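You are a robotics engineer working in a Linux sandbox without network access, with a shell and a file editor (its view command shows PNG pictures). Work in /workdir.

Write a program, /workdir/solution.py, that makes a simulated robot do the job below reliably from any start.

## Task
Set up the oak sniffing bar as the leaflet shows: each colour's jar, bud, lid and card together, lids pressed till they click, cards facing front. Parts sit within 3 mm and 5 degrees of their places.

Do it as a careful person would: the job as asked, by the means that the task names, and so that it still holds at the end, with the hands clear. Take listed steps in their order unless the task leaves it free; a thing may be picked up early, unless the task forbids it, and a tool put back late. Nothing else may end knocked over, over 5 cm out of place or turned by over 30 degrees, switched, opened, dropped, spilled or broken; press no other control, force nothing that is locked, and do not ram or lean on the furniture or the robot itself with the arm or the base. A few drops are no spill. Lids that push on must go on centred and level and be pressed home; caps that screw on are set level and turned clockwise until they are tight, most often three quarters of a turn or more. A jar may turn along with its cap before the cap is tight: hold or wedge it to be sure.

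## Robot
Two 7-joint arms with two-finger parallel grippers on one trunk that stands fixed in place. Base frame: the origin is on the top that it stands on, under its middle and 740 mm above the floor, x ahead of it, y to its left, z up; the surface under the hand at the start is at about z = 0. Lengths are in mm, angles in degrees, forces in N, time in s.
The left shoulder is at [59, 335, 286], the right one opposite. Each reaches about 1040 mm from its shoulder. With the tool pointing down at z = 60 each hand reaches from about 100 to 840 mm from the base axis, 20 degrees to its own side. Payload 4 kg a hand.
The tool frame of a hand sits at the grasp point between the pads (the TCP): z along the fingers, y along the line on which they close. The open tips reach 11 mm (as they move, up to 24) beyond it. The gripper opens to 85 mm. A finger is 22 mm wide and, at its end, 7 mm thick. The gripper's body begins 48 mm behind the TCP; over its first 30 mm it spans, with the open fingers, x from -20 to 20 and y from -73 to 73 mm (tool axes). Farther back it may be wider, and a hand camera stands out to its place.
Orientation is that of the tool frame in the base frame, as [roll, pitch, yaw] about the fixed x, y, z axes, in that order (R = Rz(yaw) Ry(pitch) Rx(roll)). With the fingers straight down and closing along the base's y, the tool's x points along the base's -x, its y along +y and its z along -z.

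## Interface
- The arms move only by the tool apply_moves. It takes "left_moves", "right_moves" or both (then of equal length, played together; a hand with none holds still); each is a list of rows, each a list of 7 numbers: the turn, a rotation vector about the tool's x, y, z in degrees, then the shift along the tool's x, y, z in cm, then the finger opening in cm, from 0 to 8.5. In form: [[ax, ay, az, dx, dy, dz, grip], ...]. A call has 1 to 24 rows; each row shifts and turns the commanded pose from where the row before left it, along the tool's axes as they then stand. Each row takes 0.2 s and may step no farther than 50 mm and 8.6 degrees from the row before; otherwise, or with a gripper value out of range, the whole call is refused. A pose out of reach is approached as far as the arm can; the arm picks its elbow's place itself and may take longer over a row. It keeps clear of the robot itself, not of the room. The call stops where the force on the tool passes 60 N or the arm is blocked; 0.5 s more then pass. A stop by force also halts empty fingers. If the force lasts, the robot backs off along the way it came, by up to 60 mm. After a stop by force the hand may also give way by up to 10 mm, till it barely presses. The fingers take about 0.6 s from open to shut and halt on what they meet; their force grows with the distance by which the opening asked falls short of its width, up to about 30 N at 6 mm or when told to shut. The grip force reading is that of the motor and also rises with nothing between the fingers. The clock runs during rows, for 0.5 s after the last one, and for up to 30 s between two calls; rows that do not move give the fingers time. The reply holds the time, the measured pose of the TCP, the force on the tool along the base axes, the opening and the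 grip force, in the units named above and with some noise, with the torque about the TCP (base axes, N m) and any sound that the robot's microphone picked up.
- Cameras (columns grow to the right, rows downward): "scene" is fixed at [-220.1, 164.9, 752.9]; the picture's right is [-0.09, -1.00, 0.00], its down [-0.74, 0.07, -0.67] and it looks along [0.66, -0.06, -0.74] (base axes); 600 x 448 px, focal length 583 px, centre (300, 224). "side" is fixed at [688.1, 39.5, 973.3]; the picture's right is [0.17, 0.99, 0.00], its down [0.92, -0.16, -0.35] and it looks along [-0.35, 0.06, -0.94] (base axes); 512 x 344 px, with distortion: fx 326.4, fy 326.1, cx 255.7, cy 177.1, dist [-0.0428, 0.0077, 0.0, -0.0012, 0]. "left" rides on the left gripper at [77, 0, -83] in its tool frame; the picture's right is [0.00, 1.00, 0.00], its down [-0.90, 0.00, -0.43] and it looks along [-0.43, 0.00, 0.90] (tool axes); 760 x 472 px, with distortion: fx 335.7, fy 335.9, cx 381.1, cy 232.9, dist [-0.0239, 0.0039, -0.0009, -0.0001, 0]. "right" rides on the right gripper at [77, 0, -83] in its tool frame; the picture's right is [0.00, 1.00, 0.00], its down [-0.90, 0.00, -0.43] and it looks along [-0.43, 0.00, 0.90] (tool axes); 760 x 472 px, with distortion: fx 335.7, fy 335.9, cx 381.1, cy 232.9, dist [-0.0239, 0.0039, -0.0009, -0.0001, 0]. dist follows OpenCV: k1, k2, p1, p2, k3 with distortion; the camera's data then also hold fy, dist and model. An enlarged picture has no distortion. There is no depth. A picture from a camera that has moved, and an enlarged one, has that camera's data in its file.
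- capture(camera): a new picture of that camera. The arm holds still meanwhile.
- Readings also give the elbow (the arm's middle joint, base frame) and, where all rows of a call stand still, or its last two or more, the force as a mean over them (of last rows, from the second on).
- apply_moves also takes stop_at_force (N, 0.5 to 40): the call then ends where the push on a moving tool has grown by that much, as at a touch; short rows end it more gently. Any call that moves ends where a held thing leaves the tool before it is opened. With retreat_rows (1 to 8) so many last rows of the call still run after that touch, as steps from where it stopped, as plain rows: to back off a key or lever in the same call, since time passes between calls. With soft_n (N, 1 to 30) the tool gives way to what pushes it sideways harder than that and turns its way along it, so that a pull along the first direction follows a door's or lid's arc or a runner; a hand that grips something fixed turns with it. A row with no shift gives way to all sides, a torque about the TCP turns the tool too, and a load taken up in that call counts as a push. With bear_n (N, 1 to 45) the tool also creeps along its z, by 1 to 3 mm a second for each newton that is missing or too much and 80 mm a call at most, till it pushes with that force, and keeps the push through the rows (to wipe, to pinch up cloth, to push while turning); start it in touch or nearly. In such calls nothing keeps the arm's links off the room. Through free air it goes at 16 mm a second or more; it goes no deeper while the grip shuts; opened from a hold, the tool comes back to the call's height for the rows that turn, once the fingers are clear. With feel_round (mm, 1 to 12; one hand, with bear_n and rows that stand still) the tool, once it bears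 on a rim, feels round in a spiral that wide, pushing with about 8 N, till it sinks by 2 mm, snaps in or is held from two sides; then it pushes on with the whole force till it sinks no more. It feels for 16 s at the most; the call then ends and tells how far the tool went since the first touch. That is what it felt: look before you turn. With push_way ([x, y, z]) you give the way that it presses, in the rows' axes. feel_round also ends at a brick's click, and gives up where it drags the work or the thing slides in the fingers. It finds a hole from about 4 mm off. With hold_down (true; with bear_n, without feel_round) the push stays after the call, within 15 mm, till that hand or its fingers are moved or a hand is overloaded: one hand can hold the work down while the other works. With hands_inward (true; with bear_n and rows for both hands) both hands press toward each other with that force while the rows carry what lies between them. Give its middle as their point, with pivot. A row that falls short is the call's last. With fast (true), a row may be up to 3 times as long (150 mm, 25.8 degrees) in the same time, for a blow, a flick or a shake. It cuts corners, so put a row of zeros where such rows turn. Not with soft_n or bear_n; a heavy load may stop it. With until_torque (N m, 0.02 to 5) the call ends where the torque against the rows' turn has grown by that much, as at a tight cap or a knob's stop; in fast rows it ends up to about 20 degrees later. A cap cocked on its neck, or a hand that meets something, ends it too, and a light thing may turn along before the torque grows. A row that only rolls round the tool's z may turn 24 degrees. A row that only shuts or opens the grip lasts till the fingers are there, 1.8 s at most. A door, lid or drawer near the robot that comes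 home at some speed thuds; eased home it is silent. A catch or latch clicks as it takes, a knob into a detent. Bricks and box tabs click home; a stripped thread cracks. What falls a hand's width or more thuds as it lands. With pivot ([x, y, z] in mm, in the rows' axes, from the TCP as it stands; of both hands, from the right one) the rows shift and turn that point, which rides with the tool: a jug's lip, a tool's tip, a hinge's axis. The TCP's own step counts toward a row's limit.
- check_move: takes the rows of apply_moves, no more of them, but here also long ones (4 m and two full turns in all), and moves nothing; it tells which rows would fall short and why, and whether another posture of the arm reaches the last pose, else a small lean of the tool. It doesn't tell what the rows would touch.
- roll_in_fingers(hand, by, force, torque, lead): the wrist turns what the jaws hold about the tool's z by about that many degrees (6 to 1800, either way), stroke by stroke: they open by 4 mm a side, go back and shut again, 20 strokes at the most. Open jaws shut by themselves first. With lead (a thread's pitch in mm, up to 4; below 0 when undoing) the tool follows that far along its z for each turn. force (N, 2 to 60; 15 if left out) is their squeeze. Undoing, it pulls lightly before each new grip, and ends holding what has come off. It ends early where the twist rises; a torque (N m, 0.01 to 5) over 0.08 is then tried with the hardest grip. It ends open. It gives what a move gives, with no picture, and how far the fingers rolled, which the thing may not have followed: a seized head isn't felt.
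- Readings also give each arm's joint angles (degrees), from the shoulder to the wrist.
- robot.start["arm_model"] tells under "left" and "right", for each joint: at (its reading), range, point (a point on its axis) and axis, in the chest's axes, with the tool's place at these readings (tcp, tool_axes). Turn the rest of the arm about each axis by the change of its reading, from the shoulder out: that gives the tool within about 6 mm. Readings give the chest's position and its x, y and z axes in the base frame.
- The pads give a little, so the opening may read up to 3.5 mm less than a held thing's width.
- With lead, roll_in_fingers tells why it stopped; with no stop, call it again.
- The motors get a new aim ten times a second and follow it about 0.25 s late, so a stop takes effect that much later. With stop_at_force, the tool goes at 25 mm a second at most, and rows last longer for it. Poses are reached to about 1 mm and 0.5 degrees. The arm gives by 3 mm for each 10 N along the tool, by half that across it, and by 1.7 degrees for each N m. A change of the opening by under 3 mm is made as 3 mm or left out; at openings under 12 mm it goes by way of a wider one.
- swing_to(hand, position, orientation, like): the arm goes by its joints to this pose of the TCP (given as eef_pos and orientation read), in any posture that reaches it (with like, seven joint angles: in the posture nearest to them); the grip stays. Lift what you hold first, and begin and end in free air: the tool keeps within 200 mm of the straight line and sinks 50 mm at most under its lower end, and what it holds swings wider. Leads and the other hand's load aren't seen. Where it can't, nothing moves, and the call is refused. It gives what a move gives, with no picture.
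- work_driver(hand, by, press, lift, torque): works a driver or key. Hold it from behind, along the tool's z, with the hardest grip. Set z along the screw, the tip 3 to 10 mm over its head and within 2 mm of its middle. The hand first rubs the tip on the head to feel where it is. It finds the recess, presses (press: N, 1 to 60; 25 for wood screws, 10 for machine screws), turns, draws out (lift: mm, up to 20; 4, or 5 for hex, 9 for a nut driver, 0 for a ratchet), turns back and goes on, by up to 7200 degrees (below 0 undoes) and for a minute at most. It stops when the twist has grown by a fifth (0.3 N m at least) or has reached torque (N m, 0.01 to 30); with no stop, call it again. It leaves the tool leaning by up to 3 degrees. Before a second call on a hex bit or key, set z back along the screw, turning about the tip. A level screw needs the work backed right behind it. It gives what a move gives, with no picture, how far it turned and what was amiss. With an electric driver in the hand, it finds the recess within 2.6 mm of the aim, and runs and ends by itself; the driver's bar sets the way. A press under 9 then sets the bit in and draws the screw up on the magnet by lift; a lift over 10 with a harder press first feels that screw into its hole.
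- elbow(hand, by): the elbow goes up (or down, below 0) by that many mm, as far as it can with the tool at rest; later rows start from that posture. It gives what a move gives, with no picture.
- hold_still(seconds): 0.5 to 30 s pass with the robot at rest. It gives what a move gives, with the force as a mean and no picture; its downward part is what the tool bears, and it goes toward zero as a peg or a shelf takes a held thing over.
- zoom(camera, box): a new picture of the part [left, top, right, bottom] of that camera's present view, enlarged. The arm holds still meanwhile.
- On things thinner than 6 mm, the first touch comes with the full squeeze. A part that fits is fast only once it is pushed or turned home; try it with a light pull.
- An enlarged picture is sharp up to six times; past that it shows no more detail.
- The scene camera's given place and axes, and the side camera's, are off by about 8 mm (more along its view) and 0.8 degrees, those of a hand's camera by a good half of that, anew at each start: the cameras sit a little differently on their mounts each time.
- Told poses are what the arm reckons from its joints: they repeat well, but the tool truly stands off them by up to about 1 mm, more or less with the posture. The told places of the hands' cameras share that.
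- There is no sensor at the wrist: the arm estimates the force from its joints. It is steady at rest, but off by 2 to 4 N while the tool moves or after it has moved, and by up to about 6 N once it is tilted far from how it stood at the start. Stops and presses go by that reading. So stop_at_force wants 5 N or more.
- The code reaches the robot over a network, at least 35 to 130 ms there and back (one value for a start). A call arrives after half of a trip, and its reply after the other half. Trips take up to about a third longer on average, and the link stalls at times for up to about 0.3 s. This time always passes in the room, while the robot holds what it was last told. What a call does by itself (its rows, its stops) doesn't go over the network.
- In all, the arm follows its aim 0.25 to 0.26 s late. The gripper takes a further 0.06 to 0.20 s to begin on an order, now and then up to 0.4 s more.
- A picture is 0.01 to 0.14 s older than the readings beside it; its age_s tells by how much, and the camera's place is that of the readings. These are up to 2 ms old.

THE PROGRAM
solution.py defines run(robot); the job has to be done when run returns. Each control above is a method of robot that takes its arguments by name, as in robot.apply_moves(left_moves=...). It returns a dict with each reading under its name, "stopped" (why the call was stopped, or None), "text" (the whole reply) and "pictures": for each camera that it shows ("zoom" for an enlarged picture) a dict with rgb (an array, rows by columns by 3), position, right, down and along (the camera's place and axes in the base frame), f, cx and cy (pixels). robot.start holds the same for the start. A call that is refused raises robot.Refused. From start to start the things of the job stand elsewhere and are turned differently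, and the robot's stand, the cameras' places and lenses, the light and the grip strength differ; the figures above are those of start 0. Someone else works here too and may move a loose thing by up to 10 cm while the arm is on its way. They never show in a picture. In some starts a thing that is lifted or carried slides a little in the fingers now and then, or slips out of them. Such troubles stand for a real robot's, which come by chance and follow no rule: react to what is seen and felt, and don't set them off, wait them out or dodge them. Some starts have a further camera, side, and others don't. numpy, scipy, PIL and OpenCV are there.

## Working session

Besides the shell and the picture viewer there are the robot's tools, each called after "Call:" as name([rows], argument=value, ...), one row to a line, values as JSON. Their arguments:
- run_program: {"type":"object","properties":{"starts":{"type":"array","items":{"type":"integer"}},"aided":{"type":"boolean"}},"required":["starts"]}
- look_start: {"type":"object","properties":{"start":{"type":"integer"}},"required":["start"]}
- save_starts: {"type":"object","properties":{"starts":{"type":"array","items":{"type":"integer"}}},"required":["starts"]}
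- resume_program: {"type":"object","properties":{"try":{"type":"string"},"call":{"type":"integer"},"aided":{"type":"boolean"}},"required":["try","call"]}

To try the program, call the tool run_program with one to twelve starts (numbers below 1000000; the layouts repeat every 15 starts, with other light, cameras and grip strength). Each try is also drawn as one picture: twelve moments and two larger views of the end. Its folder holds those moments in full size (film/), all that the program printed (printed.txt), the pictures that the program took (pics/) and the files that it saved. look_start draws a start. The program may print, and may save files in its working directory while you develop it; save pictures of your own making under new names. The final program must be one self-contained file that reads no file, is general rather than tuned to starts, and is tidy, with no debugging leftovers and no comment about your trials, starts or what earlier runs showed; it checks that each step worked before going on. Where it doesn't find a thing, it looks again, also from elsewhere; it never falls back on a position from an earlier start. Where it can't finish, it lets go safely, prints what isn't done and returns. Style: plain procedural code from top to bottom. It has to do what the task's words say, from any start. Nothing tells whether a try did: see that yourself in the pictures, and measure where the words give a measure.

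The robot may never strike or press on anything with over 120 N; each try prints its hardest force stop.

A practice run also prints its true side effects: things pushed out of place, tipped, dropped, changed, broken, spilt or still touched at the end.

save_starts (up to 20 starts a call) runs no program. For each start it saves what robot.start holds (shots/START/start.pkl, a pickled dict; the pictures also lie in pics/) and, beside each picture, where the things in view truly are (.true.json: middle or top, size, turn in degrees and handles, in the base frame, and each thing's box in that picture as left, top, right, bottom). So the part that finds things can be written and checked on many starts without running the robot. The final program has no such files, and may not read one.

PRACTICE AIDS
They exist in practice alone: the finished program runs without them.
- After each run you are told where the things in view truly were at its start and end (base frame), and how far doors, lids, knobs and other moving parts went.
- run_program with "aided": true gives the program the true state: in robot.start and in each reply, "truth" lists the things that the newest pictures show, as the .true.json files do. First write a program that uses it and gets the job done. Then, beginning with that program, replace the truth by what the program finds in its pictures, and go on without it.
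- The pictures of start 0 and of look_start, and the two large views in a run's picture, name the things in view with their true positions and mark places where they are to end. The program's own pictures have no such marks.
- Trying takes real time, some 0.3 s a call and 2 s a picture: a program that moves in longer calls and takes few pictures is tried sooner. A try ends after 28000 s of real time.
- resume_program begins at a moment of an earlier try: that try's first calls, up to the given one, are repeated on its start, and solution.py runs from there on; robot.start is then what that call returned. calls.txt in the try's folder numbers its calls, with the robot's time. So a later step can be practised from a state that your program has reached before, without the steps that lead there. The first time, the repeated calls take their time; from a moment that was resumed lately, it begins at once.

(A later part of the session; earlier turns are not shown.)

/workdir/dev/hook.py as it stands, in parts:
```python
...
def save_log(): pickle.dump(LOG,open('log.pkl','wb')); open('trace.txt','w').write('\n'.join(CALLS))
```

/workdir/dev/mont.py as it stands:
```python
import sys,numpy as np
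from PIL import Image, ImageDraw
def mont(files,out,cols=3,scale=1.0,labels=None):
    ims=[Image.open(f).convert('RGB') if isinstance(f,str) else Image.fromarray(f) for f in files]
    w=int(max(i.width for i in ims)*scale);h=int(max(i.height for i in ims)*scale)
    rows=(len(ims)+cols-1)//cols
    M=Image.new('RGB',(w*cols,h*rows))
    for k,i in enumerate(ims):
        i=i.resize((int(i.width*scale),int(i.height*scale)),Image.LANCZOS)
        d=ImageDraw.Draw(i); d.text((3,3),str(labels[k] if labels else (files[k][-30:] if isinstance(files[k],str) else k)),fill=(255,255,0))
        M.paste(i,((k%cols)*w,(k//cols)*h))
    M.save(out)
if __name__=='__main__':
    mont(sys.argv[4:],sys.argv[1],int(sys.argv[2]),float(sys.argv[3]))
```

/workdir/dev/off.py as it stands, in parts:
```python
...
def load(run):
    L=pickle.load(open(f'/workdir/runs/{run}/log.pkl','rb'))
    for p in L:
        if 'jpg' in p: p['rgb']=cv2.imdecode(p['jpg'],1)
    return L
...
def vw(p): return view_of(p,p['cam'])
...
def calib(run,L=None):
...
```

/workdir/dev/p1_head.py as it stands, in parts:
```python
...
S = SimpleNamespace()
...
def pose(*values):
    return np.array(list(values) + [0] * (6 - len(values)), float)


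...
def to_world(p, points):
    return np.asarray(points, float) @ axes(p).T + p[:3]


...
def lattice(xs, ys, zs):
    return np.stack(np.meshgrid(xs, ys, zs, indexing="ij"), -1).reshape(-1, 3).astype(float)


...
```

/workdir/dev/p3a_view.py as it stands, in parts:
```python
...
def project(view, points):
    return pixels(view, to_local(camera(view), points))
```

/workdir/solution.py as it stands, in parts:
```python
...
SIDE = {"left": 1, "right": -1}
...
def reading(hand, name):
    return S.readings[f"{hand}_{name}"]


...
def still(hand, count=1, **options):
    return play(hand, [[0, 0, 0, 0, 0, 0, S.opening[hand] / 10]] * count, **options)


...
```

```bash
cd /workdir && cat dev/p3a_view.py dev/p3b_find.py dev/p3c_fit.py dev/p3d_look.py
```

```text
# ---------------------------------------------------------------- pictures

def band(values, low, high, blur):
    return np.clip(np.minimum(values - low, high - values) / (2 * blur) + 0.5, 0, 1)


def balanced(rgb):
    """The picture divided by the colour of its grey surfaces."""
    for limit in (0.3, 0.15, 0.1):
        few = rgb[::4, ::4].reshape(-1, 3)
        value = few.max(1)
        grey = (np.ptp(few, axis=1) < limit * value) & (value > 0.4 * np.percentile(value, 90))
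        if grey.any():
            rgb = rgb / np.median(few[grey], axis=0)
    return rgb


def tint_maps(rgb):
    """How much each pixel looks like each of the tints."""
    hue, saturation, value = cv2.split(cv2.cvtColor(rgb, cv2.COLOR_RGB2HSV))
    return np.dstack([band(hue, *hues, 2) * band(saturation, *saturations, 0.07) * band(value, least, 99, 0.04)
                      for hues, saturations, least, _ in TINTS.values()])


def view_of(picture, hand):
    """A picture without distortion, with its camera as it was told."""
    lens = np.array([[picture["f"], 0, picture["cx"] - 0.5], [0, picture.get("fy", picture["f"]), picture["cy"] - 0.5],
                     [0, 0, 1]])
    rgb = picture["rgb"]
    if "dist" in picture:
        rgb = cv2.undistort(rgb, lens, np.array(picture["dist"]))
    soft = cv2.GaussianBlur(balanced(rgb.astype(np.float32)), (0, 0), 0.8)
    told = pose_of(picture["position"], np.array([picture["right"], picture["down"], picture["along"]]).T)
    return SimpleNamespace(soft=soft, tints=tint_maps(soft), lens=lens, told=told, hand=hand)


def camera(view):
    return compose(view.told, S.mount[view.hand])


def pixels(view, local):
    """Where points of the camera's frame lie in the picture."""
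    return local[..., :2] / np.maximum(local[..., 2:], 1) * view.lens[[0, 1], [0, 1]] + view.lens[:2, 2]


def project(view, points):
    return pixels(view, to_local(camera(view), points))


# ---------------------------------------------------------------- finding things

def frame(x, y, z, half_x, half_y, step):
    """Points round a level rectangle."""
    xs, ys = (np.linspace(-half, half, int(2 * half / step) + 2) for half in (half_x, half_y))
    return np.vstack([lattice(xs, (-half_y, half_y), [z]), lattice((-half_x, half_x), ys[1:-1], [z])]) + (x, y, 0)


def on_leaflet(points):
    """Points of the leaflet's sloping face, from their places across and up the sheet."""
    return to_world(pose(0, -96.5, 0, 0, 0, 63), points)


def pattern(kind, colour):
    """Groups of points on and round a thing, each with a tint that speaks for it or against it, and a weight."""
    if kind == "bar":
        return [(frame(station(c), -49, 27, 31, 6.5, 14), c, 0.17) for c in COLOURS] + [
            (lattice(np.linspace(-143, 143, 7), (-30, 12, 55), [26]), "oak", 0.5), (frame(0, 0, 13, 170, 82, 50), "oak", -0.5)]
    if kind == "leaflet":
        drawings = np.linspace((-178, 206, 0), (-114, 192, 0), 6), np.linspace((-75, 68, 0), (25, 38, 0), 6)
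        paper = lattice(np.linspace(-190, 190, 9), (18, 150), [0]), lattice((-105, 200), (50, 90), [0])
        return [(on_leaflet(frame(126, 68, 0, 62, 21, 21)), "amber", 0.4), (on_leaflet(np.vstack(drawings)), "amber", 0.4),
                (on_leaflet(lattice((-52, -42), (108, 120), [0])), "green", 0.1),
                (on_leaflet(lattice((14, 26), (80, 92), [0])), "purple", 0.1), (on_leaflet(np.vstack(paper)), "oak", -1)]
    if kind == "holder":
        around = frame(0, 0, 13, 62, 66, 20)
        return [(frame(0, 0, 26, 42, 46, 15), "oak", 0.7), (around, "oak", -0.7), (around, "white", 0.3)]
    if kind == "jar":
        return [(np.vstack([circle(6, 12, 4), circle(20, 12, 12)]), colour, 1), (circle(38, 14), colour, -1)]
    if kind == "lid":
        return [(np.vstack([circle(19, 14, 12), circle(25.5, 14, 12)]), colour, 1),
                (circle(6, 13, 6), colour, -0.5), (circle(35, 9), colour, -0.7)]
    if kind == "bud":
        tint = "amber" if colour == "orange" else colour
        inner, outer = circle(1, 10, 16) * (13.5, 8, 1), circle(1, 10, 24) * (20, 14, 1)
        return [(np.vstack([inner * (0.4, 0.4, 1), inner]), tint, 1), (outer, tint, -0.6),
                (circle(27, 10), tint, -0.4), (circle(30, 10), "oak", -0.3)]
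    return [(lattice(np.linspace(-32, 32, 9), [-1.4], (90, 112)), colour, 0.6),
            (lattice((-32.5, 32.5), [-1.4], np.linspace(70, 110, 5)), colour, 0.4),
            (lattice(np.linspace(-32, 32, 9), [-1.4], [122]), colour, -0.6),
            (lattice((-39, 39), [-1.4], np.linspace(70, 110, 5)), colour, -0.6)]


def unhidden(view, kind, colour):
    """The view's tints, blank where other things lie that could be taken for this one."""
    tints = view.tints.copy()
    ignore = [(kind, colour), ("robot", None)] + [(k, c) for k in SEATS for c in COLOURS if colour not in (c, None)]
    for middle, half, radius in solids(ignore):
        corners = lattice(*[(-h, h) for h in half])[:, None] + circle(radius + 3, 0, 8)
        outline = project(view, to_world(middle, corners.reshape(-1, 3))).clip(-9000, 9000).astype(np.int32)
        blank = cv2.fillConvexPoly(np.zeros(tints.shape[:2], np.uint8), cv2.convexHull(outline), 1)
        tints[blank > 0] = 0
    return tints


def scores(view, tints, groups, places):
    """How well each of many level places [x, y, z, yaw] agrees with the view; 1 is the best."""
    eye, total = camera(view), 0
    cos, sin = np.cos(np.radians(places[:, 3:])), np.sin(np.radians(places[:, 3:]))
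    for points, tint, weight in groups:
        x, y, z = points.T
        world = np.dstack([x * cos - y * sin, x * sin + y * cos, z + 0 * cos]) + places[:, None, :3]
        uv = pixels(view, to_local(eye, world)).astype(np.float32)
        total = total + weight * cv2.remap(tints[..., list(TINTS).index(tint)], uv, None, cv2.INTER_LINEAR).mean(1)
    return total


def locate(view, kind, colour, z, near=(300, 0), reach=750):
    """The best score for a thing in the view, and its pose there."""
    groups, tints, eye = pattern(kind, colour), unhidden(view, kind, colour), camera(view)
    step, turns, _ = SEARCH[kind]
    guesses = []
    for points, tint, _ in groups[:3 if kind == "bar" else 1]:
        rows, columns = np.nonzero(tints[::2, ::2, list(TINTS).index(tint)] > 0.5)
        rays = np.c_[2 * columns, 2 * rows, np.ones(len(rows))] @ np.linalg.inv(view.lens).T @ axes(eye).T
        spots = eye[:3] + rays * (z + points[0, 2] - eye[2]) / np.minimum(rays[:, 2:], -0.01)
        spots = np.unique(np.round(spots[:, :2] / step), axis=0) * step
        for yaw in turns:
            middles = spots - to_world(pose(0, 0, 0, yaw), points[0])[:2]
            guesses.append(np.c_[middles, np.tile((z, yaw), (len(middles), 1))])
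    places = np.vstack(guesses)
    places = places[np.linalg.norm(places[:, :2] - near[:2], axis=1) < reach]
    if kind == "card":
        bearing = np.degrees(np.arctan2(eye[1] - places[:, 1], eye[0] - places[:, 0]))
        places = places[np.abs(wrap(bearing - places[:, 3] + 90)) < 70]
    if not len(places):
        return 0, None
    moves = lattice(*[(-1, 0, 1)] * 3) @ [[step, 0, 0, 0], [0, step, 0, 0], [0, 0, 0, turns.step * (len(turns) > 1)]]
    for shrink in (2, 3, 5, 8, 14, 0):
        values = np.concatenate([scores(view, tints, groups, part) for part in np.array_split(places, len(places) // 9000 + 1)])
        places = places[np.argsort(-values)[:40]]
        if shrink:
            places = np.unique((places[:, None] + moves / shrink).reshape(-1, 4), axis=0)
    return values.max(), pose(*places[0])


# ---------------------------------------------------------------- measuring by edges

def path(corners, step=4):
    """Points along straight lines through the corners."""
    corners = np.array(corners, float)
    pieces = [np.linspace(a, b, int(np.linalg.norm(b - a) / step) + 2)[:-1] for a, b in zip(corners, corners[1:])]
    return np.vstack(pieces + [corners[-1:]])


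def sides(x, y, z, half_x, half_y):
    """The four sides of a level rectangle, anticlockwise from its front."""
    corners = np.array([(-1, -1, 0), (1, -1, 0), (1, 1, 0), (-1, 1, 0)]) * (half_x, half_y, 0) + (x, y, z)
    return [path([a, b]) for a, b in zip(corners, np.roll(corners, -1, 0))]


def arc(radius, z, middle, half):
    a = np.radians(middle + np.linspace(-half, half, int(abs(half) / 3) + 2))
    return np.c_[radius * np.cos(a), radius * np.sin(a), np.full(len(a), z)]


def edges(kind, colour, eye):
    """Lines where a tint ends, for an eye in the thing's frame; seen from above, the tint is on their left."""
    if kind == "bar":
        far = eye[1] > -62, eye[0] < 150, eye[1] < 62, eye[0] > -150
        outline = [(side, "oak") for side, sharp in zip(sides(0, 0, BAR_TOP, 150, 62), far) if sharp]
        return outline + [(side, c) for c in COLOURS for side in sides(station(c), -49, 26.8, 34, 9)]
    if kind == "card":
        x = 35 if eye[0] > 0 else -35
        front, back = (path([(x, y, 2), (x, y, 115), (-x, y, 115)], 3)[::1 if x * y > 0 else -1] for y in (-1.4, 1.4))
        ends = [path([(end, -0.8, z), (end, 0.8, z)], 0.15)[::end // 35] for end, z in ((x, 0), (x, 115), (-x, 115))]
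        return [(line, "white") for line in [front, *ends, back][:5 if eye[1] < 5 else 4]]
    if kind == "bud":
        radii, middle = np.array([16.5, 10, 9.5]), (0, 0, 9.5)
        x, y, z = (eye - middle) / radii
        facing = pose(0, 0, 0, *np.degrees([np.arctan2(y, x), np.arctan2(np.hypot(x, y), z)]))
        return [(to_world(facing, arc(1, 0.1, 0, 180)) * radii + middle, "amber" if colour == "orange" else colour)]
    near = np.degrees(np.arctan2(eye[1], eye[0]))
    wall = np.degrees(np.arccos(28 / max(np.hypot(*eye[:2]), 30))) - 3
    if kind == "jar":
        return [(arc(24.8, 1.5, near, wall), colour), (arc(23.9, 19.7, near + 180, 75), colour),
                (arc(22, 52, near, 40), colour)]
    return [(arc(27.8, 0, near, wall), colour), (arc(27.9, 14.2, near + 180, 175 - wall), colour),
            (arc(17.7, 14.7, near, -60), colour)]


def sample(picture, uv):
    return cv2.remap(picture, uv.astype(np.float32), None, cv2.INTER_LINEAR)


def edge_points(view, place, kind, colour):
    """For each edge: its points in the thing's frame, the outward normals in the picture, and its tint."""
    for line, tint in edges(kind, colour, to_local(place, camera(view)[:3])):
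        along = np.diff(project(view, to_world(place, line)), axis=0)
        normals = along[:, ::-1] * (-1, 1) / (np.linalg.norm(along, axis=1, keepdims=True) + 1e-9)
        points = (line[1:] + line[:-1]) / 2
        shown = (to_world(place, points)[:, 2] > BAR_TOP + 3) | (kind != "card")
        if shown.any():
            yield points[shown], normals[shown], tint


def drops(view, uv, normals, tint):
    """How steeply the tint falls off along the normals, and whether it is there on the inner side."""
    fall = (sample(view.soft, uv - normals) - sample(view.soft, uv + normals)) @ TINTS[tint][3]
    within = np.all((uv > 8) & (uv < np.array(view.soft.shape[1::-1]) - 8), axis=-1)
    return np.maximum(fall, 0), within & (sample(view.tints[..., list(TINTS).index(tint)], uv - 2 * normals) > 0.3)


def align(view, kind, colour, place, shifts):
    """The place, shifted by that one of the shifts which lays its edges best on those of the view."""
    total, eye = 0, camera(view)
    for points, normals, tint in edge_points(view, place, kind, colour):
        uv = pixels(view, to_local(eye, to_world(place, points + shifts[:, None])))
        fall, valid = drops(view, uv, normals, tint)
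        total = total + (np.sqrt(np.minimum(fall, 0.5)) * valid).sum(1)
    return compose(place, pose(*shifts[total.argmax()]))


def trace(view, place, kind, colour, reach):
    """Looks across a thing's edges; tells points of them, where they are seen, the normals there, and weights."""
    found, offsets = [], np.arange(-reach - 2, reach + 2.1, 0.5)
    for points, normals, tint in edge_points(view, place, kind, colour):
        uv = project(view, to_world(place, points))
        fall, valid = drops(view, uv[:, None] + offsets[:, None] * normals[:, None], normals[:, None], tint)
        best = (fall * valid * (3 - np.abs(offsets) / reach))[:, 4:-4].argmax(1)[:, None] + np.arange(9)
        fall, valid = np.take_along_axis(fall, best, 1), np.take_along_axis(valid, best, 1)
        peak = np.maximum(fall - fall.max(1, keepdims=True) / 2, 1e-9)
        seen = uv + normals * np.average(offsets[best], axis=1, weights=peak)[:, None]
        found.append(np.c_[points, seen, normals, np.clip(fall[:, 4] / 0.04 - 1, 0, 1) * valid[:, 4]])
    found = np.vstack(found)
    return np.split(found[found[:, 7] > 0], (3, 5, 7), axis=1)


def fit(views, kind, colour, place, spread, reaches=(5, 3, 2), mount_spread=(0,) * 6):
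    """The pose near a place whose edges agree best with the views, and how many points of them agree.

    The spreads tell how far the pose, in its own frame, and the camera's mount may be off.
    """
    spreads = np.r_[spread, mount_spread].astype(float)
    scale, mount = np.diag(spreads)[spreads > 0], S.mount[views[0].hand]

    def moved(values):
        change = values @ scale
        S.mount[views[0].hand] = mount + change[6:]
        return compose(place, change[:6])

    def misses(values):
        now = moved(values)
        return np.concatenate([((project(view, to_world(now, points)) - seen) * normals * weights).sum(1) / reach
                               for view, (points, seen, normals, weights) in zip(views, traces)])

    def costs(values):
        miss = misses(values)
        return np.r_[np.sign(miss) * np.sqrt(np.log1p((5 * miss) ** 2)), values]

    values = np.zeros(len(scale))
    for reach in reaches:
        traces = [trace(view, moved(values), kind, colour, reach) for view in views]
        values = least_squares(costs, values, ftol=1e-4, max_nfev=20).x
    S.dbg = traces, misses(values) * reach
    return moved(values), np.sum(np.abs(misses(values)) < 0.4)
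# ---------------------------------------------------------------- looking

def look(hand):
    return view_of(command("capture", camera=hand)["pictures"][hand], hand)


def look_down(place, height, yaws=range(0, 360, 30)):
    """A list with a view from above the place; it is empty if no hand gets there."""
    try:
        return [look(approach([pose(*place[:2], height, yaw) for yaw in yaws], 85, 0, [])[0])]
    except Trouble:
        return []


def look_round(lookouts):
    """Yields views of the table from those lookouts that the hands can reach."""
    for hand in usable_hands():
        for x, y, z, yaw in lookouts:
            if travel(hand, pose(x, SIDE[hand] * y, z, SIDE[hand] * yaw)):
                yield look(hand)


def sightings(views, kind, colour, z):
    """The poses at which the views show a thing, first the one on which they agree best."""
    enough = SEARCH[kind][2]
    found = [locate(view, kind, colour, z) for view in views]
    found = [(score, place) for score, place in found if score > 0.8 * enough]
    votes = [(score + sum(s * s for s, p in found if np.linalg.norm((p - place)[:2]) < 30), place)
             for score, place in found if score > enough]
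    return [place for _, place in sorted(votes, key=lambda vote: -vote[0])]


def find(views, kind, colour, z=0):
    """Finds a thing in the views, and adds views from other lookouts for as long as it is not seen."""
    more = look_round(MORE_LOOKOUTS + LOOKOUTS)
    while not (seen := sightings(views, kind, colour, z)):
        if (view := next(more, None)) is None:
            raise Trouble(f"no view shows the {kind}")
        views.append(view)
    S.places[kind, colour] = seen[0]


def round_the_holder(views):
    """Yields views from all sides of what looks like the card holder, then from other lookouts."""
    for place in sightings(views, "holder", None, 0):
        for yaw in range(0, 360, 90):
            yield from look_down(place, 230, (yaw, yaw - 20, yaw + 20))
    yield from look_round(MORE_LOOKOUTS)


def find_cards(views):
    """Finds the cards by their printed fronts; one that is seen tells from where to look at all three."""
    more = round_the_holder(views)
    while not (seen := [place for c in COLOURS for place in sightings(views, "card", c, CARD_IN_HOLDER)]):
        if (view := next(more, None)) is None:
            raise Trouble("no view shows the cards")
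        views.append(view)
    views += look_down(compose(seen[0], pose(0, -70)), 230, seen[0][3] + np.array([90, 70, 110, 50, 130]))
    for colour in COLOURS:
        find(views, "card", colour, CARD_IN_HOLDER)
    S.places["holder", None] = pose(*np.mean([S.places["card", c][:2] for c in COLOURS], axis=0), 0, seen[0][3])


def calibrate(hand):
    """Finds how the hand's camera sits on its mount, from views of the bar with the hand turned and shifted."""
    bar, views = S.places["bar", None], []
    for x, z, turns in ((0, 320, (-90, 90)), (-85, 170, (120, 0, -120)), (85, 170, (-120, 0, 120))):
        for turn in turns:
            above = to_world(bar, (x, -25, z))
            if travel(hand, pose(*above, 180 + polar(hand, above)[1] + turn)):
                views.append(look(hand))
    if len(views) < 3:
        raise Trouble(f"the {hand} hand cannot look at the bar")
    bar = max((locate(view, "bar", None, 0) for view in views[:2]), key=lambda found: found[0])[1]
    for some in (views[:2], views):
        bar, agreeing = fit(some, "bar", None, bar, (10, 10, 0, 3, 0, 0), (20, 14, 10, 6, 4), (5, 5, 8, 0.5, 0.5, 0.5))
    if agreeing < 100 * len(views):
        raise Trouble(f"the {hand} camera's views of the bar do not agree")
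    S.places["bar", None] = bar


def survey():
    views = list(look_round(LOOKOUTS))
    find(views, "bar", None)
    find(views, "leaflet", None)
    for hand in usable_hands():
        calibrate(hand)
    find(views, "leaflet", None)
    find_cards(views)
    for kind, z in (("lid", 0), ("jar", 0), ("bud", BUD_ON_TRAY)):
        for colour in COLOURS:
            find(views, kind, colour, z)


def measure(view, kind, colour, place, reach):
    """The exact pose of a part that stands within so many mm of the place, or None."""
    shifts = np.arange(-reach, reach + 0.1, 0.75)
    if kind == "bud":
        score, place = locate(view, kind, colour, place[2], place, reach)
        if score < 0.75:
            return None
        return fit([view], kind, colour, place, (3, 3, 0, 10, 0, 0), (9, 9))[0]
    if kind == "card":
        place = align(view, kind, colour, place, lattice([0], shifts, [0]))
        place, agreeing = fit([view], kind, colour, place, (3, 5, 0, 3, 0, 3), (14, 8, 4, 3, 2))
    else:
        place = align(view, kind, colour, place, lattice(shifts, shifts, [0]))
        place, agreeing = fit([view], kind, colour, place, (3, 3, 0, 0, 0, 0))
    return place if agreeing >= AGREEING[kind] else None


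def spot(view, kind, colour):
    """Measures a loose part at its last place, or where the view shows it now."""
    last = S.places[kind, colour]
    place = measure(view, kind, colour, last, 14)
    if place is None and kind != "card":
        score, place = locate(view, kind, colour, last[2], last, 130)
        place = measure(view, kind, colour, place, 40) if score > 0.5 else None
    if place is None:
        raise Trouble("it is not where it was")
    if kind in ROUND:
        place[3] = last[3]
    elif kind == "bud":
        place[3] = last[3] + wrap(2 * (place[3] - last[3])) / 2
    else:
        place[:2] = to_world(place, (0, 0, 10))[:2]
    return pose(*place[:4])


def refit_bar(view):
    """Measures the bar in a close view, which also takes up the arm's own error in this posture."""
    place, agreeing = fit([view], "bar", None, S.places["bar", None] * (1, 1, 0, 1, 0, 0), (2, 2, 0.5, 0.7, 0.2, 0.2),
                          (12, 8, 5, 3, 2))
    if agreeing < AGREEING["bar"]:
        find([], "bar", None)
        raise Trouble("the bar has moved")
    S.places["bar", None] = place


def refit_load(view, colour):
    """Measures how the held part sits in the fingers."""
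    kind, grasp = S.load[view.hand]
    now = hand_pose(view.hand)
    place = compose(now, grasp)
    if kind == "card":
        place, agreeing = fit([view], kind, colour, place, (2, 0.5, 3, 0.5, 0.5, 0.5), (16, 8, 4, 3, 2))
    else:
        place = compose(place, pose(0, 0, 0, now[3] - place[3]))
        place = align(view, kind, colour, place, lattice(np.arange(-6, 6.1, 0.5), (-1, 0, 1), np.arange(-9, 4, 0.5)))
        place, agreeing = fit([view], kind, colour, place, (3, 1, 3, 0, 0.5, 0))
    if agreeing >= AGREEING[kind]:
        S.load[view.hand] = kind, compose(inverse(now), place)
```

```bash
cd /workdir && cat dev/x2.py dev/off.py; cat runs/033_start3/printed.txt | head -50; ls runs/033_start3 runs/031_start3; sed -n 190,260p runs/031_start3/trace.txt | cut -c1-220
```

```text
def run(robot):
    S.robot,S.readings,S.clicks=robot,robot.start,0
    S.opening={'right':34,'left':85}; S.load=dict.fromkeys(SIDE); S.places={}; S.done=set(); S.active=h='right'; S.mount=dict.fromkeys(SIDE,pose())
    H=hand_pose(h); print(H)
    for dz in (0,-2,-3.5,0,2):
        settle(h,raised(H,dz)); shift(h,raised(H,dz)); out=[]
        for i in range(5):
            set_opening(h,20.4); g,f=reading(h,'finger_gap'),reading(h,'finger_force')
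            command('capture',camera=h); t=TRUE['purple bud']
            out.append('%.1f/%.1f t%d z%d'%(g,f,t['tilt'],t['centre'][2])); set_opening(h,26 if i%2 else 34)
        print(dz,round(hand_pose(h)[2],1),reading(h,'ft_force'),out)
    save_log()
import sys,glob,pickle; sys.path.insert(0,'/workdir/dev')
from mont import mont
src=''.join(open(f).read() for f in sorted(glob.glob('/workdir/dev/p[1-4]*.py')))+open('/workdir/dev/hook.py').read()
exec(compile(src,'src','exec'))
def load(run):
    L=pickle.load(open(f'/workdir/runs/{run}/log.pkl','rb'))
    for p in L:
        if 'jpg' in p: p['rgb']=cv2.imdecode(p['jpg'],1)
    return L
RUNS=['020_start11','020_start13']+['021_start%d'%s for s in(0,3,8,12,28,29)]
RUNS2=['022_start1','022_start2']+['029_start%d'%s for s in(4,5,9,10,16,17)]
S.mount={h:pose() for h in SIDE}
def vw(p): return view_of(p,p['cam'])
def u8(v): return np.clip(v.soft*150,0,255).astype(np.uint8)
def draw(v,place,kind,colour,reach=3,zoom=3,box=None,extra=()):
    im=cv2.resize(u8(v),None,fx=zoom,fy=zoom,interpolation=cv2.INTER_CUBIC)
    allp=[]
    for e in edges(kind,colour,to_local(place,camera(v)[:3])):
        uv=(project(v,to_world(place,e[0]))+.5)*zoom-.5; allp.append(uv)
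        for q in uv.clip(-9999,9999): cv2.circle(im,tuple(int(round(x)) for x in q),1,(0,255,255),-1)
    pts,seen,nrm,w=trace(v,place,kind,colour,reach)
    for q in (seen+.5)*zoom-.5: cv2.circle(im,tuple(int(round(x)) for x in q),1,(255,0,0),-1)
    if box:
        c=np.vstack(allp); c=((c.min(0)+c.max(0))/2); 
        im=cv2.getRectSubPix(im,(box[0]*zoom,box[1]*zoom),tuple(float(x) for x in c))
    return im
import os
def items(L):
    for i,p in enumerate(L):
        if p['tag']=='fetch':
            H=p['hand']; best=None
            k,c=min([k for k in p['places'] if k[1] and k not in p['done']],key=lambda k:np.linalg.norm(to_local(H,p['places'][k][:3])[:2]))
            yield p,k,c
def calib(run,L=None):
    f=f'/workdir/runs/{run}/mount.pkl'
    S.places={}; S.done=set()
    if os.path.exists(f): S.mount=pickle.load(open(f,'rb')); return
    S.mount={h:pose() for h in SIDE}
    for h in SIDE:
        C=[p for p in L if p['tag'].startswith('cal') and p['cam']==h]
        V=[vw(p) for p in C]
        b=locate(V[0],'bar',None,0)[1]
        T=true_pose('bar',T=C[0]['truth']); ys=3
        if len(V)==5: b[3]=T[3]; ys=0
        b,n=fit(V[:2],'bar',None,b,(10,10,0,ys,0,0),(20,14,10,6,4),(5,5,5,.5,.5,.5))
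        b,n=fit(V,'bar',None,b,(10,10,0,ys,0,0),(20,14,10,6,4,2),(5,5,5,.5,.5,.5))
    pickle.dump(S.mount,open(f,'wb'))
[ 316.  -370.8   33.5 -136.2    0.    -0.1]
0 33.9 [-0.4, -0.3, 0.5] ['20.4/0.0 t0 z14', '20.4/0.1 t0 z14', '20.4/0.0 t0 z14', '20.4/0.1 t0 z14', '20.4/0.0 t0 z14']
-2 31.7 [-0.3, -0.8, -0.6] ['20.4/0.0 t0 z14', '20.4/0.1 t0 z14', '20.4/0.1 t0 z14', '20.4/0.1 t0 z14', '20.4/0.0 t0 z14']
-3.5 29.3 [1.0, -1.8, 0.6] ['20.4/0.1 t0 z14', '20.4/0.1 t0 z14', '20.4/0.0 t0 z14', '20.4/0.1 t0 z14', '20.4/0.0 t0 z14']
0 33.8 [1.7, -2.3, 0.5] ['20.4/0.1 t0 z14', '20.4/0.0 t0 z14', '20.4/0.0 t0 z14', '20.4/0.1 t0 z14', '20.4/0.1 t0 z14']
2 35.5 [1.6, -0.5, -0.2] ['20.4/0.0 t0 z14', '20.4/0.1 t0 z14', '20.4/0.1 t0 z14', '20.4/0.2 t0 z14', '20.4/0.1 t0 z14']
runs/031_start3:
calls.txt
film
film.png
log.pkl
pics
printed.txt
solution.py

runs/033_start3:
calls.txt
film
film.png
log.pkl
pics
printed.txt
solution.py
trace.txtsed: can't read runs/031_start3/trace.txt: No such file or directory
```

```bash
cd /workdir && ls runs/033_start3/pics | head -5; ls runs/033_start3/pics | wc -l; cat runs/031_start3/printed.txt; sed -n 195,240p runs/031_start3/calls.txt | cut -c1-200; cat shots/3/pics/*scene*.true.json 2>/dev/null | head -c 2500; ls shots/3 shots/3/pics
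```

```text
241_right.json
241_right.png
244_right.json
244_right.png
247_right.json
50
  survey pictures 22
bud g [ 0 -1  0] y1 t0 r 175  g1:19.6/3.1 f2.8
bud o [1 4 0] y-1 t0 r 197  g1:20.9/2.3 f1.7
TROUBLE 226 bud purple it has slipped out of the fingers
Not done: the purple bud (no view shows the bud)
card g [0 4 0] y0 t5 r 399 REDO 
card g [ 0 -2  0] y0 t1 r 421  
card o [ 1 -4  0] y0 t5 r 451 REDO 
TROUBLE 451 card orange it is not seen in its seat
Not done: the orange card (no view shows the card)
card p [1 1 0] y0 t0 l 537  
540 732.5
195 286.4 s apply_moves
196 287.6 s apply_moves
197 287.7 s capture
198 287.9 s check_move
199 291.7 s apply_moves
200 291.8 s capture
201 293.9 s apply_moves
202 294.0 s capture
203 294.9 s apply_moves
204 295.7 s apply_moves
205 297.9 s apply_moves
206 298.8 s apply_moves
207 300.6 s apply_moves
208 301.8 s apply_moves
209 303.0 s apply_moves
210 304.1 s apply_moves
211 305.3 s apply_moves
212 306.5 s apply_moves
213 307.7 s apply_moves
214 308.9 s apply_moves
215 310.1 s apply_moves
216 311.3 s apply_moves
217 312.5 s apply_moves
218 313.6 s apply_moves
219 314.8 s apply_moves
220 316.0 s apply_moves
221 317.2 s apply_moves
222 318.4 s apply_moves
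223 319.6 s apply_moves
224 320.8 s apply_moves
225 320.9 s check_move
226 324.6 s apply_moves
227 326.2 s apply_moves
228 327.6 s apply_moves
229 327.7 s check_move
230 331.9 s apply_moves
231 332.0 s capture
232 332.1 s check_move
233 335.7 s apply_moves
234 335.8 s capture
235 336.0 s check_move
236 336.1 s check_move
237 336.1 s check_move
238 336.2 s check_move
239 336.3 s check_move
240 341.7 s apply_moves
{"time_s": 0.0, "things": [{"name": "oak jar bar", "centre": [302.0, -53.0, 14.0], "size": [300.0, 124.0, 27.0], "yaw": -64.0, "tilt": 0, "foot_top_z": [0.0, 27.0], "box": [234, 183, 365, 294]}, {"name": "green sniffing jar", "centre": [-6.0, 116.0, 26.0], "size": [50.0, 50.0, 52.0], "yaw": -29.0, "tilt": 0, "foot_top_z": [0.0, 52.0], "box": [263, 365, 293, 404]}, {"name": "green bud", "centre": [336.0, -415.0, 14.0], "size": [34.0, 22.0, 19.0], "yaw": 14.0, "tilt": 0, "foot_top_z": [4.0, 23.0], "box": [426, 177, 434, 187]}, {"name": "green name card", "centre": [528.0, -175.0, 63.0], "size": [70.0, 3.0, 115.0], "yaw": -9.0, "tilt": 1, "foot_top_z": [5.0, 120.0], "box": [310, 118, 318, 165]}, {"name": "orange sniffing jar", "centre": [136.0, 130.0, 26.0], "size": [50.0, 50.0, 52.0], "yaw": -39.0, "tilt": 0, "foot_top_z": [0.0, 52.0], "box": [232, 301, 260, 337]}, {"name": "orange bud", "centre": [297.0, -327.0, 14.0], "size": [34.0, 22.0, 19.0], "yaw": 28.0, "tilt": 0, "foot_top_z": [4.0, 23.0], "box": [402, 197, 416, 209]}, {"name": "orange name card", "centre": [534.0, -138.0, 63.0], "size": [70.0, 3.0, 115.0], "yaw": -9.0, "tilt": 1, "foot_top_z": [5.0, 120.0], "box": [295, 120, 303, 167]}, {"name": "purple sniffing jar", "centre": [93.0, -53.0, 26.0], "size": [50.0, 50.0, 52.0], "yaw": -45.0, "tilt": 0, "foot_top_z": [0.0, 52.0], "box": [330, 289, 356, 314]},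 {"name": "purple bud", "centre": [316.0, -371.0, 14.0], "size": [34.0, 22.0, 19.0], "yaw": 42.0, "tilt": 0, "foot_top_z": [4.0, 23.0], "box": [414, 188, 427, 198]}, {"name": "purple name card", "centre": [522.0, -213.0, 63.0], "size": [70.0, 3.0, 115.0], "yaw": -9.0, "tilt": 1, "foot_top_z": [5.0, 120.0], "box": [324, 116, 333, 162]}, {"name": "green lens lid", "centre": [297.0, 169.0, 8.0], "size": [56.0, 56.0, 16.0], "yaw": -51.0, "tilt": 0, "foot_top_z": [0.0, 16.0], "box": [193, 254, 221, 280]}, {"name": "orange lens lid", "centre": [53.0, 188.0, 8.0], "size": [56.0, 56.0, 16.0], "yaw": -53.0, "tilt": 0, "foot_top_z": [0.0, 16.0], "box": [214, 357, 246, 390]}, {"name": "purple lens lid", "centre": [150.0, 260.0, 8.0], "size": [56.0, 56.0, 16.0], "yaw": -56.0, "tilt": 0, "foot_top_z": [0.0, 16.0], "box": [163, 325, 195, 356]}, {"name": "leaflet", "centre": [509.0, 195.0, 133.0], "size": [420.0, 193.0, 265.0], "yaw": -49.0, "tilt": 0, "foot_top_z": [0.0, 265.0], "box": [61, 75, 254, 285]}, {"name": "card holder", "centre": [528.0, -177.0, 13.0], "size": [92.0, 100.0, 26.0], "yaw": -9.0, "tilt": shots/3:
pics
start.pkl

shots/3/pics:
000_left.json
000_left.png
000_left.true.json
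000_right.json
000_right.png
000_right.true.json
000_scene.json
000_scene.png
000_scene.true.json
000_side.json
000_side.png
000_side.true.json
```

```bash
cd /workdir && python -c "
from PIL import Image
import numpy as np
a=Image.open('runs/033_start3/pics/241_right.png') if 0 else None
import glob
fs=sorted(glob.glob('runs/033_start3/pics/*.png')); print(fs[:3],fs[-1])
ims=[Image.open(f).convert('RGB').crop((280,150,480,400)).resize((600,750),Image.BICUBIC) for f in (fs[0],fs[12])]
o=Image.new('RGB',(1200,750)); [o.paste(i,(600*k,0)) for k,i in enumerate(ims)]; o.save('/tmp/a.png')
"; cat runs/033_start3/trace.txt | head -12 | cut -c1-200
```

```text
['runs/033_start3/pics/241_right.png', 'runs/033_start3/pics/244_right.png', 'runs/033_start3/pics/247_right.png'] runs/033_start3/pics/328_right.png
1 shift<run<<module><_run_code r [ 316.1 -371.1   33.8 -136.2    0.    -0.1] gap 33.6/0.1 ask 34.0 F[-0.3, -0.5, 0.5]   
2 still<set_opening<run<<module> r [ 316.1 -371.1   33.9 -136.2    0.    -0. ] gap 20.4/0.0 ask 20.4 F[-0.3, -0.3, 0.5] stopped in row 2 (right hand): the held thing left the tool;  
3 <module><_run_code<_run_module_as_main r [ 316.1 -371.1   33.9 -136.2    0.    -0. ] gap 20.4/0.0 ask 20.4 F[-0.3, -0.3, 0.5]   
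4 still<set_opening<run<<module> r [ 316.1 -371.1   33.9 -136.2    0.    -0.1] gap 34.4/0.1 ask 34.0 F[-0.3, -0.4, 0.4]   
5 still<set_opening<run<<module> r [ 316.1 -371.1   33.9 -136.2    0.    -0.1] gap 20.4/0.1 ask 20.4 F[-0.2, -0.3, 0.6]   
6 <module><_run_code<_run_module_as_main r [ 316.1 -371.1   33.9 -136.2    0.    -0.1] gap 20.4/0.1 ask 20.4 F[-0.2, -0.3, 0.6]   
7 still<set_opening<run<<module> r [ 316.1 -371.1   33.9 -136.2    0.    -0.1] gap 26.5/0.1 ask 26.0 F[-0.3, -0.3, 0.5]   
8 still<set_opening<run<<module> r [ 316.1 -371.1   33.9 -136.2    0.    -0.1] gap 20.4/0.0 ask 20.4 F[-0.3, -0.3, 0.5]   
9 <module><_run_code<_run_module_as_main r [ 316.1 -371.1   33.9 -136.2    0.    -0.1] gap 20.4/0.0 ask 20.4 F[-0.3, -0.3, 0.5]   
10 still<set_opening<run<<module> r [ 316.1 -371.1   33.9 -136.2    0.    -0.1] gap 34.4/0.0 ask 34.0 F[-0.4, -0.3, 0.4]   
11 still<set_opening<run<<module> r [ 316.1 -371.1   33.9 -136.2    0.    -0.1] gap 20.4/0.1 ask 20.4 F[-0.4, -0.3, 0.5]   
12 <module><_run_code<_run_module_as_main r [ 316.1 -371.1   33.9 -136.2    0.    -0.1] gap 20.4/0.1 ask 20.4 F[-0.4, -0.3, 0.5]   
```

View /tmp/a.png

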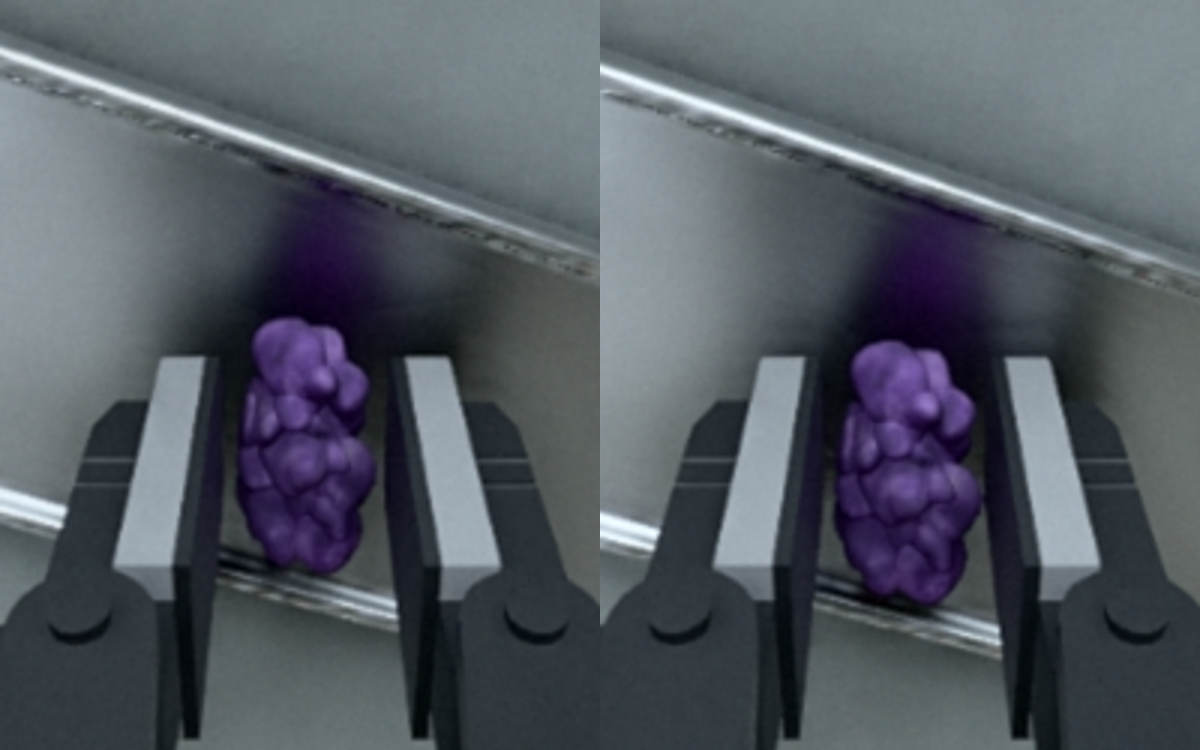

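```bash
cd /workdir && cat > /tmp/a.py <<'E'
exec(open('dev/off.py').read())
L=load('033_start3')
print(L[0]['truth']['purple bud'])
L2=load('031_start3')
for p in L2:
    if 195<p['n']<236 and 'purple bud' in p['truth']: print(p['n'],p['tag'],p['hand'].round(1),p['gap'],p['truth']['purple bud'])
E
python /tmp/a.py; grep -l "left the" runs/*/trace.txt runs/*/printed.txt
```

```text
{'name': 'purple bud', 'centre': [316.0, -371.0, 14.0], 'size': [34.0, 22.0, 19.0], 'yaw': 44.0, 'tilt': 0, 'foot_top_z': [4.0, 23.0]}
197 set_up [293.7 -53.7 148.9 -63.6 -10.1   0.3] 15.5 {'name': 'purple bud', 'centre': [316.0, -371.0, 14.0], 'size': [34.0, 22.0, 19.0], 'yaw': 42.0, 'tilt': 0, 'foot_top_z': [4.0, 23.0]}
200 fetch [ 315.5 -370.6  123.5 -131.1   -0.1   -0. ] 33.6 {'name': 'purple bud', 'centre': [316.0, -371.0, 14.0], 'size': [34.0, 22.0, 19.0], 'yaw': 42.0, 'tilt': 0, 'foot_top_z': [4.0, 23.0]}
202 fetch [ 316.8 -370.9   62.6 -136.7   -0.1   -0.1] 33.6 {'name': 'purple bud', 'centre': [316.0, -371.0, 14.0], 'size': [34.0, 22.0, 19.0], 'yaw': 42.0, 'tilt': 0, 'foot_top_z': [4.0, 23.0]}
231 look_down [ 337.9 -142.8  259.7   -0.1   -0.1   -0.3] 85.3 {'name': 'purple bud', 'centre': [339.0, -140.0, 45.0], 'size': [34.0, 22.0, 19.0], 'yaw': 113.0, 'tilt': 0, 'foot_top_z': [35.0, 54.0]}
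234 look_round [ 430.3 -329.9  430.1  -90.1    0.2   -0.2] 85.3 {'name': 'purple bud', 'centre': [339.0, -140.0, 45.0], 'size': [34.0, 22.0, 19.0], 'yaw': 113.0, 'tilt': 0, 'foot_top_z': [35.0, 54.0]}
runs/033_start3/trace.txt
runs/022_start1/printed.txt
runs/022_start2/printed.txt
runs/024_start1/printed.txt
runs/025_start1/printed.txt
runs/026_start1/printed.txt
runs/027_start1/printed.txt
runs/028_start1/printed.txt
```

```bash
cd /workdir && cat > /tmp/a.py <<'E'
exec(open('dev/off.py').read())
L=load('033_start3'); L2=load('031_start3')
calib('021_start3',load('021_start3')) if 0 else None
def top(p,c,z):
    v=vw(p); S.mount[p['cam']]=p['mount'] if p['mount'] is not None else pose()
    t=p['truth'][c+' bud']; P=pose(*t['centre'][:2],z,t['yaw'])
    g=np.arange(-25,25,0.1); pts=lattice(g,g,[0]); uv=project(v,to_world(P,pts)).reshape(len(g),len(g),2).astype(np.float32)
    im=cv2.remap(p['rgb'],uv,None,cv2.INTER_CUBIC)
    for y in(-11,11): cv2.line(im,(int(250+10*y),0),(int(250+10*y),500),(255,255,0),1)
    for x in(-17,17): cv2.line(im,(0,int(250+10*x)),(500,int(250+10*x)),(255,255,0),1)
    return im
a=[p for p in L2 if p['n']==202][0]; b=L[0]; b['mount']=a['mount']; c=[p for p in L2 if p['n']==200][0]
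cv2.imwrite('/tmp/a.png',np.hstack([top(q,'purple',13.5) for q in (c,a,b)])[...,::-1])
E
python /tmp/a.py; grep -n "left the" runs/02[2-8]*/printed.txt | cut -c1-200 | head -30
```

```text
runs/022_start1/printed.txt:11:  !! stopped 131 stopped in row 2 (right hand): the held thing left the tool; the commanded pose is now the measured one
runs/022_start1/printed.txt:33:  !! stopped 287 stopped in row 2 (right hand): the held thing left the tool; the commanded pose is now the measured one
runs/022_start1/printed.txt:34:TROUBLE lid green stopped in row 2 (right hand): the held thing left the tool; the commanded pose is now the measured one
runs/022_start1/printed.txt:42:  !! stopped 319 stopped in row 2 (right hand): the held thing left the tool; the commanded pose is now the measured one
runs/022_start1/printed.txt:43:TROUBLE lid orange stopped in row 2 (right hand): the held thing left the tool; the commanded pose is now the measured one
runs/022_start1/printed.txt:52:  !! stopped 362 stopped in row 3 (right hand): the held thing left the tool; the commanded pose is now the measured one
runs/022_start1/printed.txt:53:TROUBLE lid purple stopped in row 3 (right hand): the held thing left the tool; the commanded pose is now the measured one
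runs/022_start2/printed.txt:44:  !! stopped 294 stopped in row 2 (right hand): the held thing left the tool; the commanded pose is now the measured one
runs/022_start2/printed.txt:45:TROUBLE lid green stopped in row 2 (right hand): the held thing left the tool; the commanded pose is now the measured one
runs/022_start2/printed.txt:60:  !! stopped 369 stopped in row 3 (right hand): the held thing left the tool; the commanded pose is now the measured one
runs/022_start2/printed.txt:61:TROUBLE lid purple stopped in row 3 (right hand): the held thing left the tool; the commanded pose is now the measured one
runs/024_start1/printed.txt:3:  !! stopped 38 stopped in row 2 (right hand): the held thing left the tool; the commanded pose is now the measured one
runs/024_start1/printed.txt:5:  !! stopped 51 stopped in row 2 (right hand): the held thing left the tool; the commanded pose is now the measured one
runs/024_start1/printed.txt:9:  !! stopped 90 stopped in row 2 (right hand): the held thing left the tool; the commanded pose is now the measured one
runs/024_start1/printed.txt:11:  !! stopped 106 stopped in row 2 (right hand): the held thing left the tool; the commanded pose is now the measured one
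runs/024_start1/printed.txt:15:  !! stopped 149 stopped in row 1 (right hand): the held thing left the tool; the commanded pose is now the measured one
runs/024_start1/printed.txt:20:  !! stopped 208 stopped in row 2 (right hand): the held thing left the tool; the commanded pose is now the measured one
runs/024_start1/printed.txt:24:  !! stopped 253 stopped in row 2 (right hand): the held thing left the tool; the commanded pose is now the measured one
runs/024_start1/printed.txt:26:  !! stopped 270 stopped in row 2 (right hand): the held thing left the tool; the commanded pose is now the measured one
runs/024_start1/printed.txt:37:<run_path>.Trouble: stopped in row 2 (right hand): the held thing left the tool; the commanded pose is now the measured one
runs/025_start1/printed.txt:12:  !! stopped 152 stopped in row 2 (right hand): the held thing left the tool; the commanded pose is now the measured one
runs/026_start1/printed.txt:13:  !! stopped 66 stopped in row 2 (right hand): the held thing left the tool; the commanded pose is now the measured one
runs/027_start1/printed.txt:2:  !! stopped 1 stopped in row 1 (right hand): the held thing left the tool; the commanded pose is now the measured one
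runs/027_start1/printed.txt:26:stopped in row 1 (right hand): the held thing left the tool; the commanded pose is now the measured one
runs/028_start1/printed.txt:2:  !! stopped 321 stopped in row 2 (right hand): the held thing left the tool; the commanded pose is now the measured one
```

View /tmp/a.png

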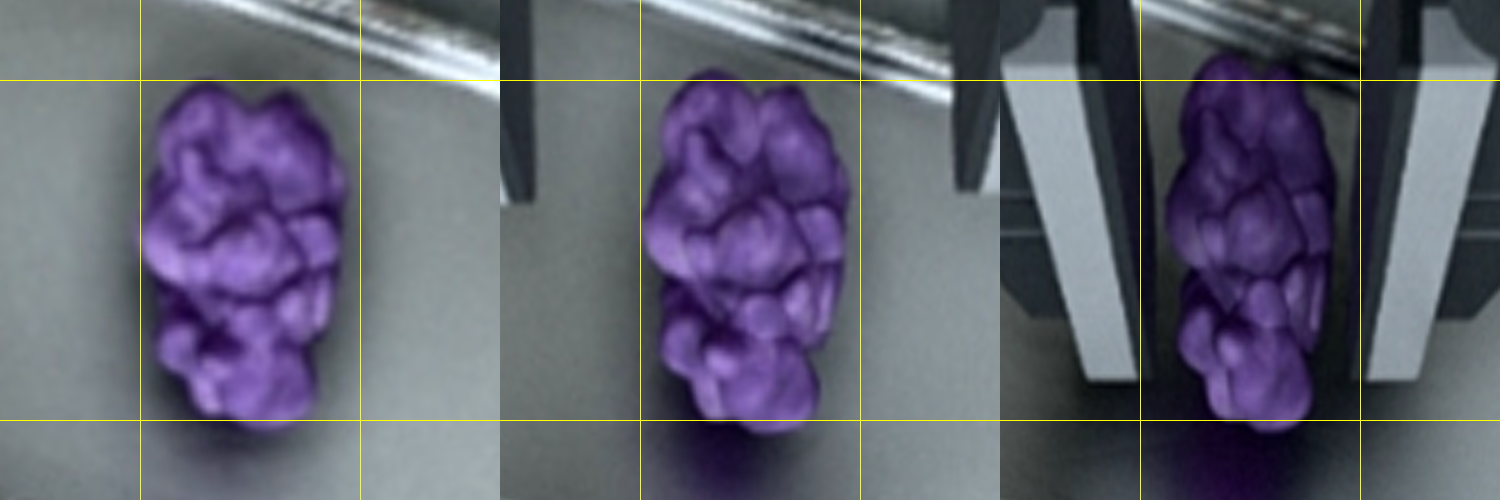

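```bash
cd /workdir && cat > dev/x2.py <<'E'

def run(robot):
    S.robot,S.readings,S.clicks=robot,robot.start,0
    S.opening={'right':34,'left':85}; S.load=dict.fromkeys(SIDE); S.places={}; S.done=set(); S.active=h='right'; S.mount=dict.fromkeys(SIDE,pose())
    def go(o,n=2):
        S.opening[h]=o; r=still(h,n); return '%.1f:%.1f/%.1f%s'%(o,reading(h,'finger_gap'),reading(h,'finger_force'),'!' if r['stopped'] else '')
    for o in np.arange(23,18.9,-.25):
        print(go(o+3.3),go(o),go(o),end=' | ')
    save_log()
E
cat dev/p[1-4]*.py dev/hook.py dev/x2.py > solution.py
```

```text
(no output)
```

Call:
resume_program(try="031_start3", call=205, aided=true)

```text
start 3: the program ran to its end; ended at 349 s after 51 calls; force stops 0; side effects: sb bud purple is still touched; picture: runs/034_start3/film.png
truly, at the start (base frame, mm): oak jar bar middle [302.0, -53.0, 14.0], turned -64.0 degrees; green sniffing jar middle [-6.0, 116.0, 26.0], turned -29.0 degrees; green bud middle [336.0, -415.0, 14.0], turned 14.0 degrees; green name card middle [528.0, -175.0, 63.0], turned -9.0 degrees; orange sniffing jar middle [136.0, 130.0, 26.0], turned -39.0 degrees; orange bud middle [297.0, -327.0, 14.0], turned 28.0 degrees; orange name card middle [534.0, -138.0, 63.0], turned -9.0 degrees; purple sniffing jar middle [93.0, -53.0, 26.0], turned -45.0 degrees; purple bud middle [316.0, -371.0, 14.0], turned 42.0 degrees; purple name card middle [522.0, -213.0, 63.0], turned -9.0 degrees; green lens lid middle [297.0, 169.0, 8.0], turned -51.0 degrees; orange lens lid middle [53.0, 188.0, 8.0], turned -53.0 degrees; purple lens lid middle [150.0, 260.0, 8.0], turned -56.0 degrees; leaflet middle [509.0, 195.0, 133.0], turned -49.0 degrees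; card holder middle [528.0, -177.0, 13.0], turned -9.0 degrees; sample tray middle [316.0, -371.0, 4.0], turned -66.0 degrees
truly, at the end (base frame, mm): oak jar bar middle [302.0, -53.0, 14.0], turned -64.0 degrees; green sniffing jar middle [252.0, 29.0, 41.0], turned -62.0 degrees; green bud middle [252.0, 29.0, 45.0], turned 117.0 degrees; green name card middle [528.0, -175.0, 63.0], turned -9.0 degrees; orange sniffing jar middle [295.0, -56.0, 41.0], turned -102.0 degrees; orange bud middle [299.0, -56.0, 45.0], turned 115.0 degrees; orange name card middle [534.0, -138.0, 63.0], turned -9.0 degrees; purple sniffing jar middle [338.0, -142.0, 41.0], turned -108.0 degrees; purple bud middle [316.0, -371.0, 14.0], turned 44.0 degrees; purple name card middle [522.0, -213.0, 63.0], turned -9.0 degrees; green lens lid middle [297.0, 169.0, 8.0], turned -51.0 degrees; orange lens lid middle [53.0, 188.0, 8.0], turned -53.0 degrees; purple lens lid middle [150.0, 260.0, 8.0], turned -56.0 degrees; sample tray middle [316.0, -371.0, 4.0], turned -66.0 degrees; card holder middle [528.0, -177.0, 13.0], turned -9.0 degrees
26.3:26.5/0.1 23.0:22.4/0.0 23.0:22.4/0.1 | 26.1:25.6/0.1 22.8:22.4/0.0 22.8:22.4/0.1 | 25.8:25.6/0.1 22.5:22.4/0.0 22.5:22.4/0.1 | 25.6:25.6/0.0 22.2:22.4/0.1 22.2:22.4/0.0 | 25.3:25.6/0.2 22.0:21.6/0.6 22.0:21.6/0.7 | 25.1:24.8/0.1 21.8:22.0/0.8 21.8:22.0/1.1 | 24.8:24.8/0.0 21.5:22.0/0.3 21.5:22.0/0.2 | 24.6:24.8/0.1 21.2:21.1/1.5 21.2:21.1/0.5 | 24.3:23.9/0.1 21.0:21.1/1.0 21.0:21.1/0.8 | 24.1:24.4/0.1 20.8:20.9/1.0 20.8:20.9/1.4 | 23.8:23.7/0.1 20.5:21.1/0.8 20.5:21.1/1.1 | 23.6:23.9/0.1 20.2:20.4/1.6 20.2:20.4/1.8 | 23.3:23.2/0.0 20.0:19.2/3.0 20.0:19.2/3.1 | 23.1:22.8/0.1 19.8:20.4/1.8 19.8:20.4/1.7 | 22.8:23.2/0.0 19.5:20.0/2.1 19.5:20.0/2.4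 | 22.6:22.8/0.0 19.2:19.6/2.2 19.2:20.0/2.3 | 22.3:22.4/0.0 19.0:19.6/2.6 19.0:19.6/2.8 |
```

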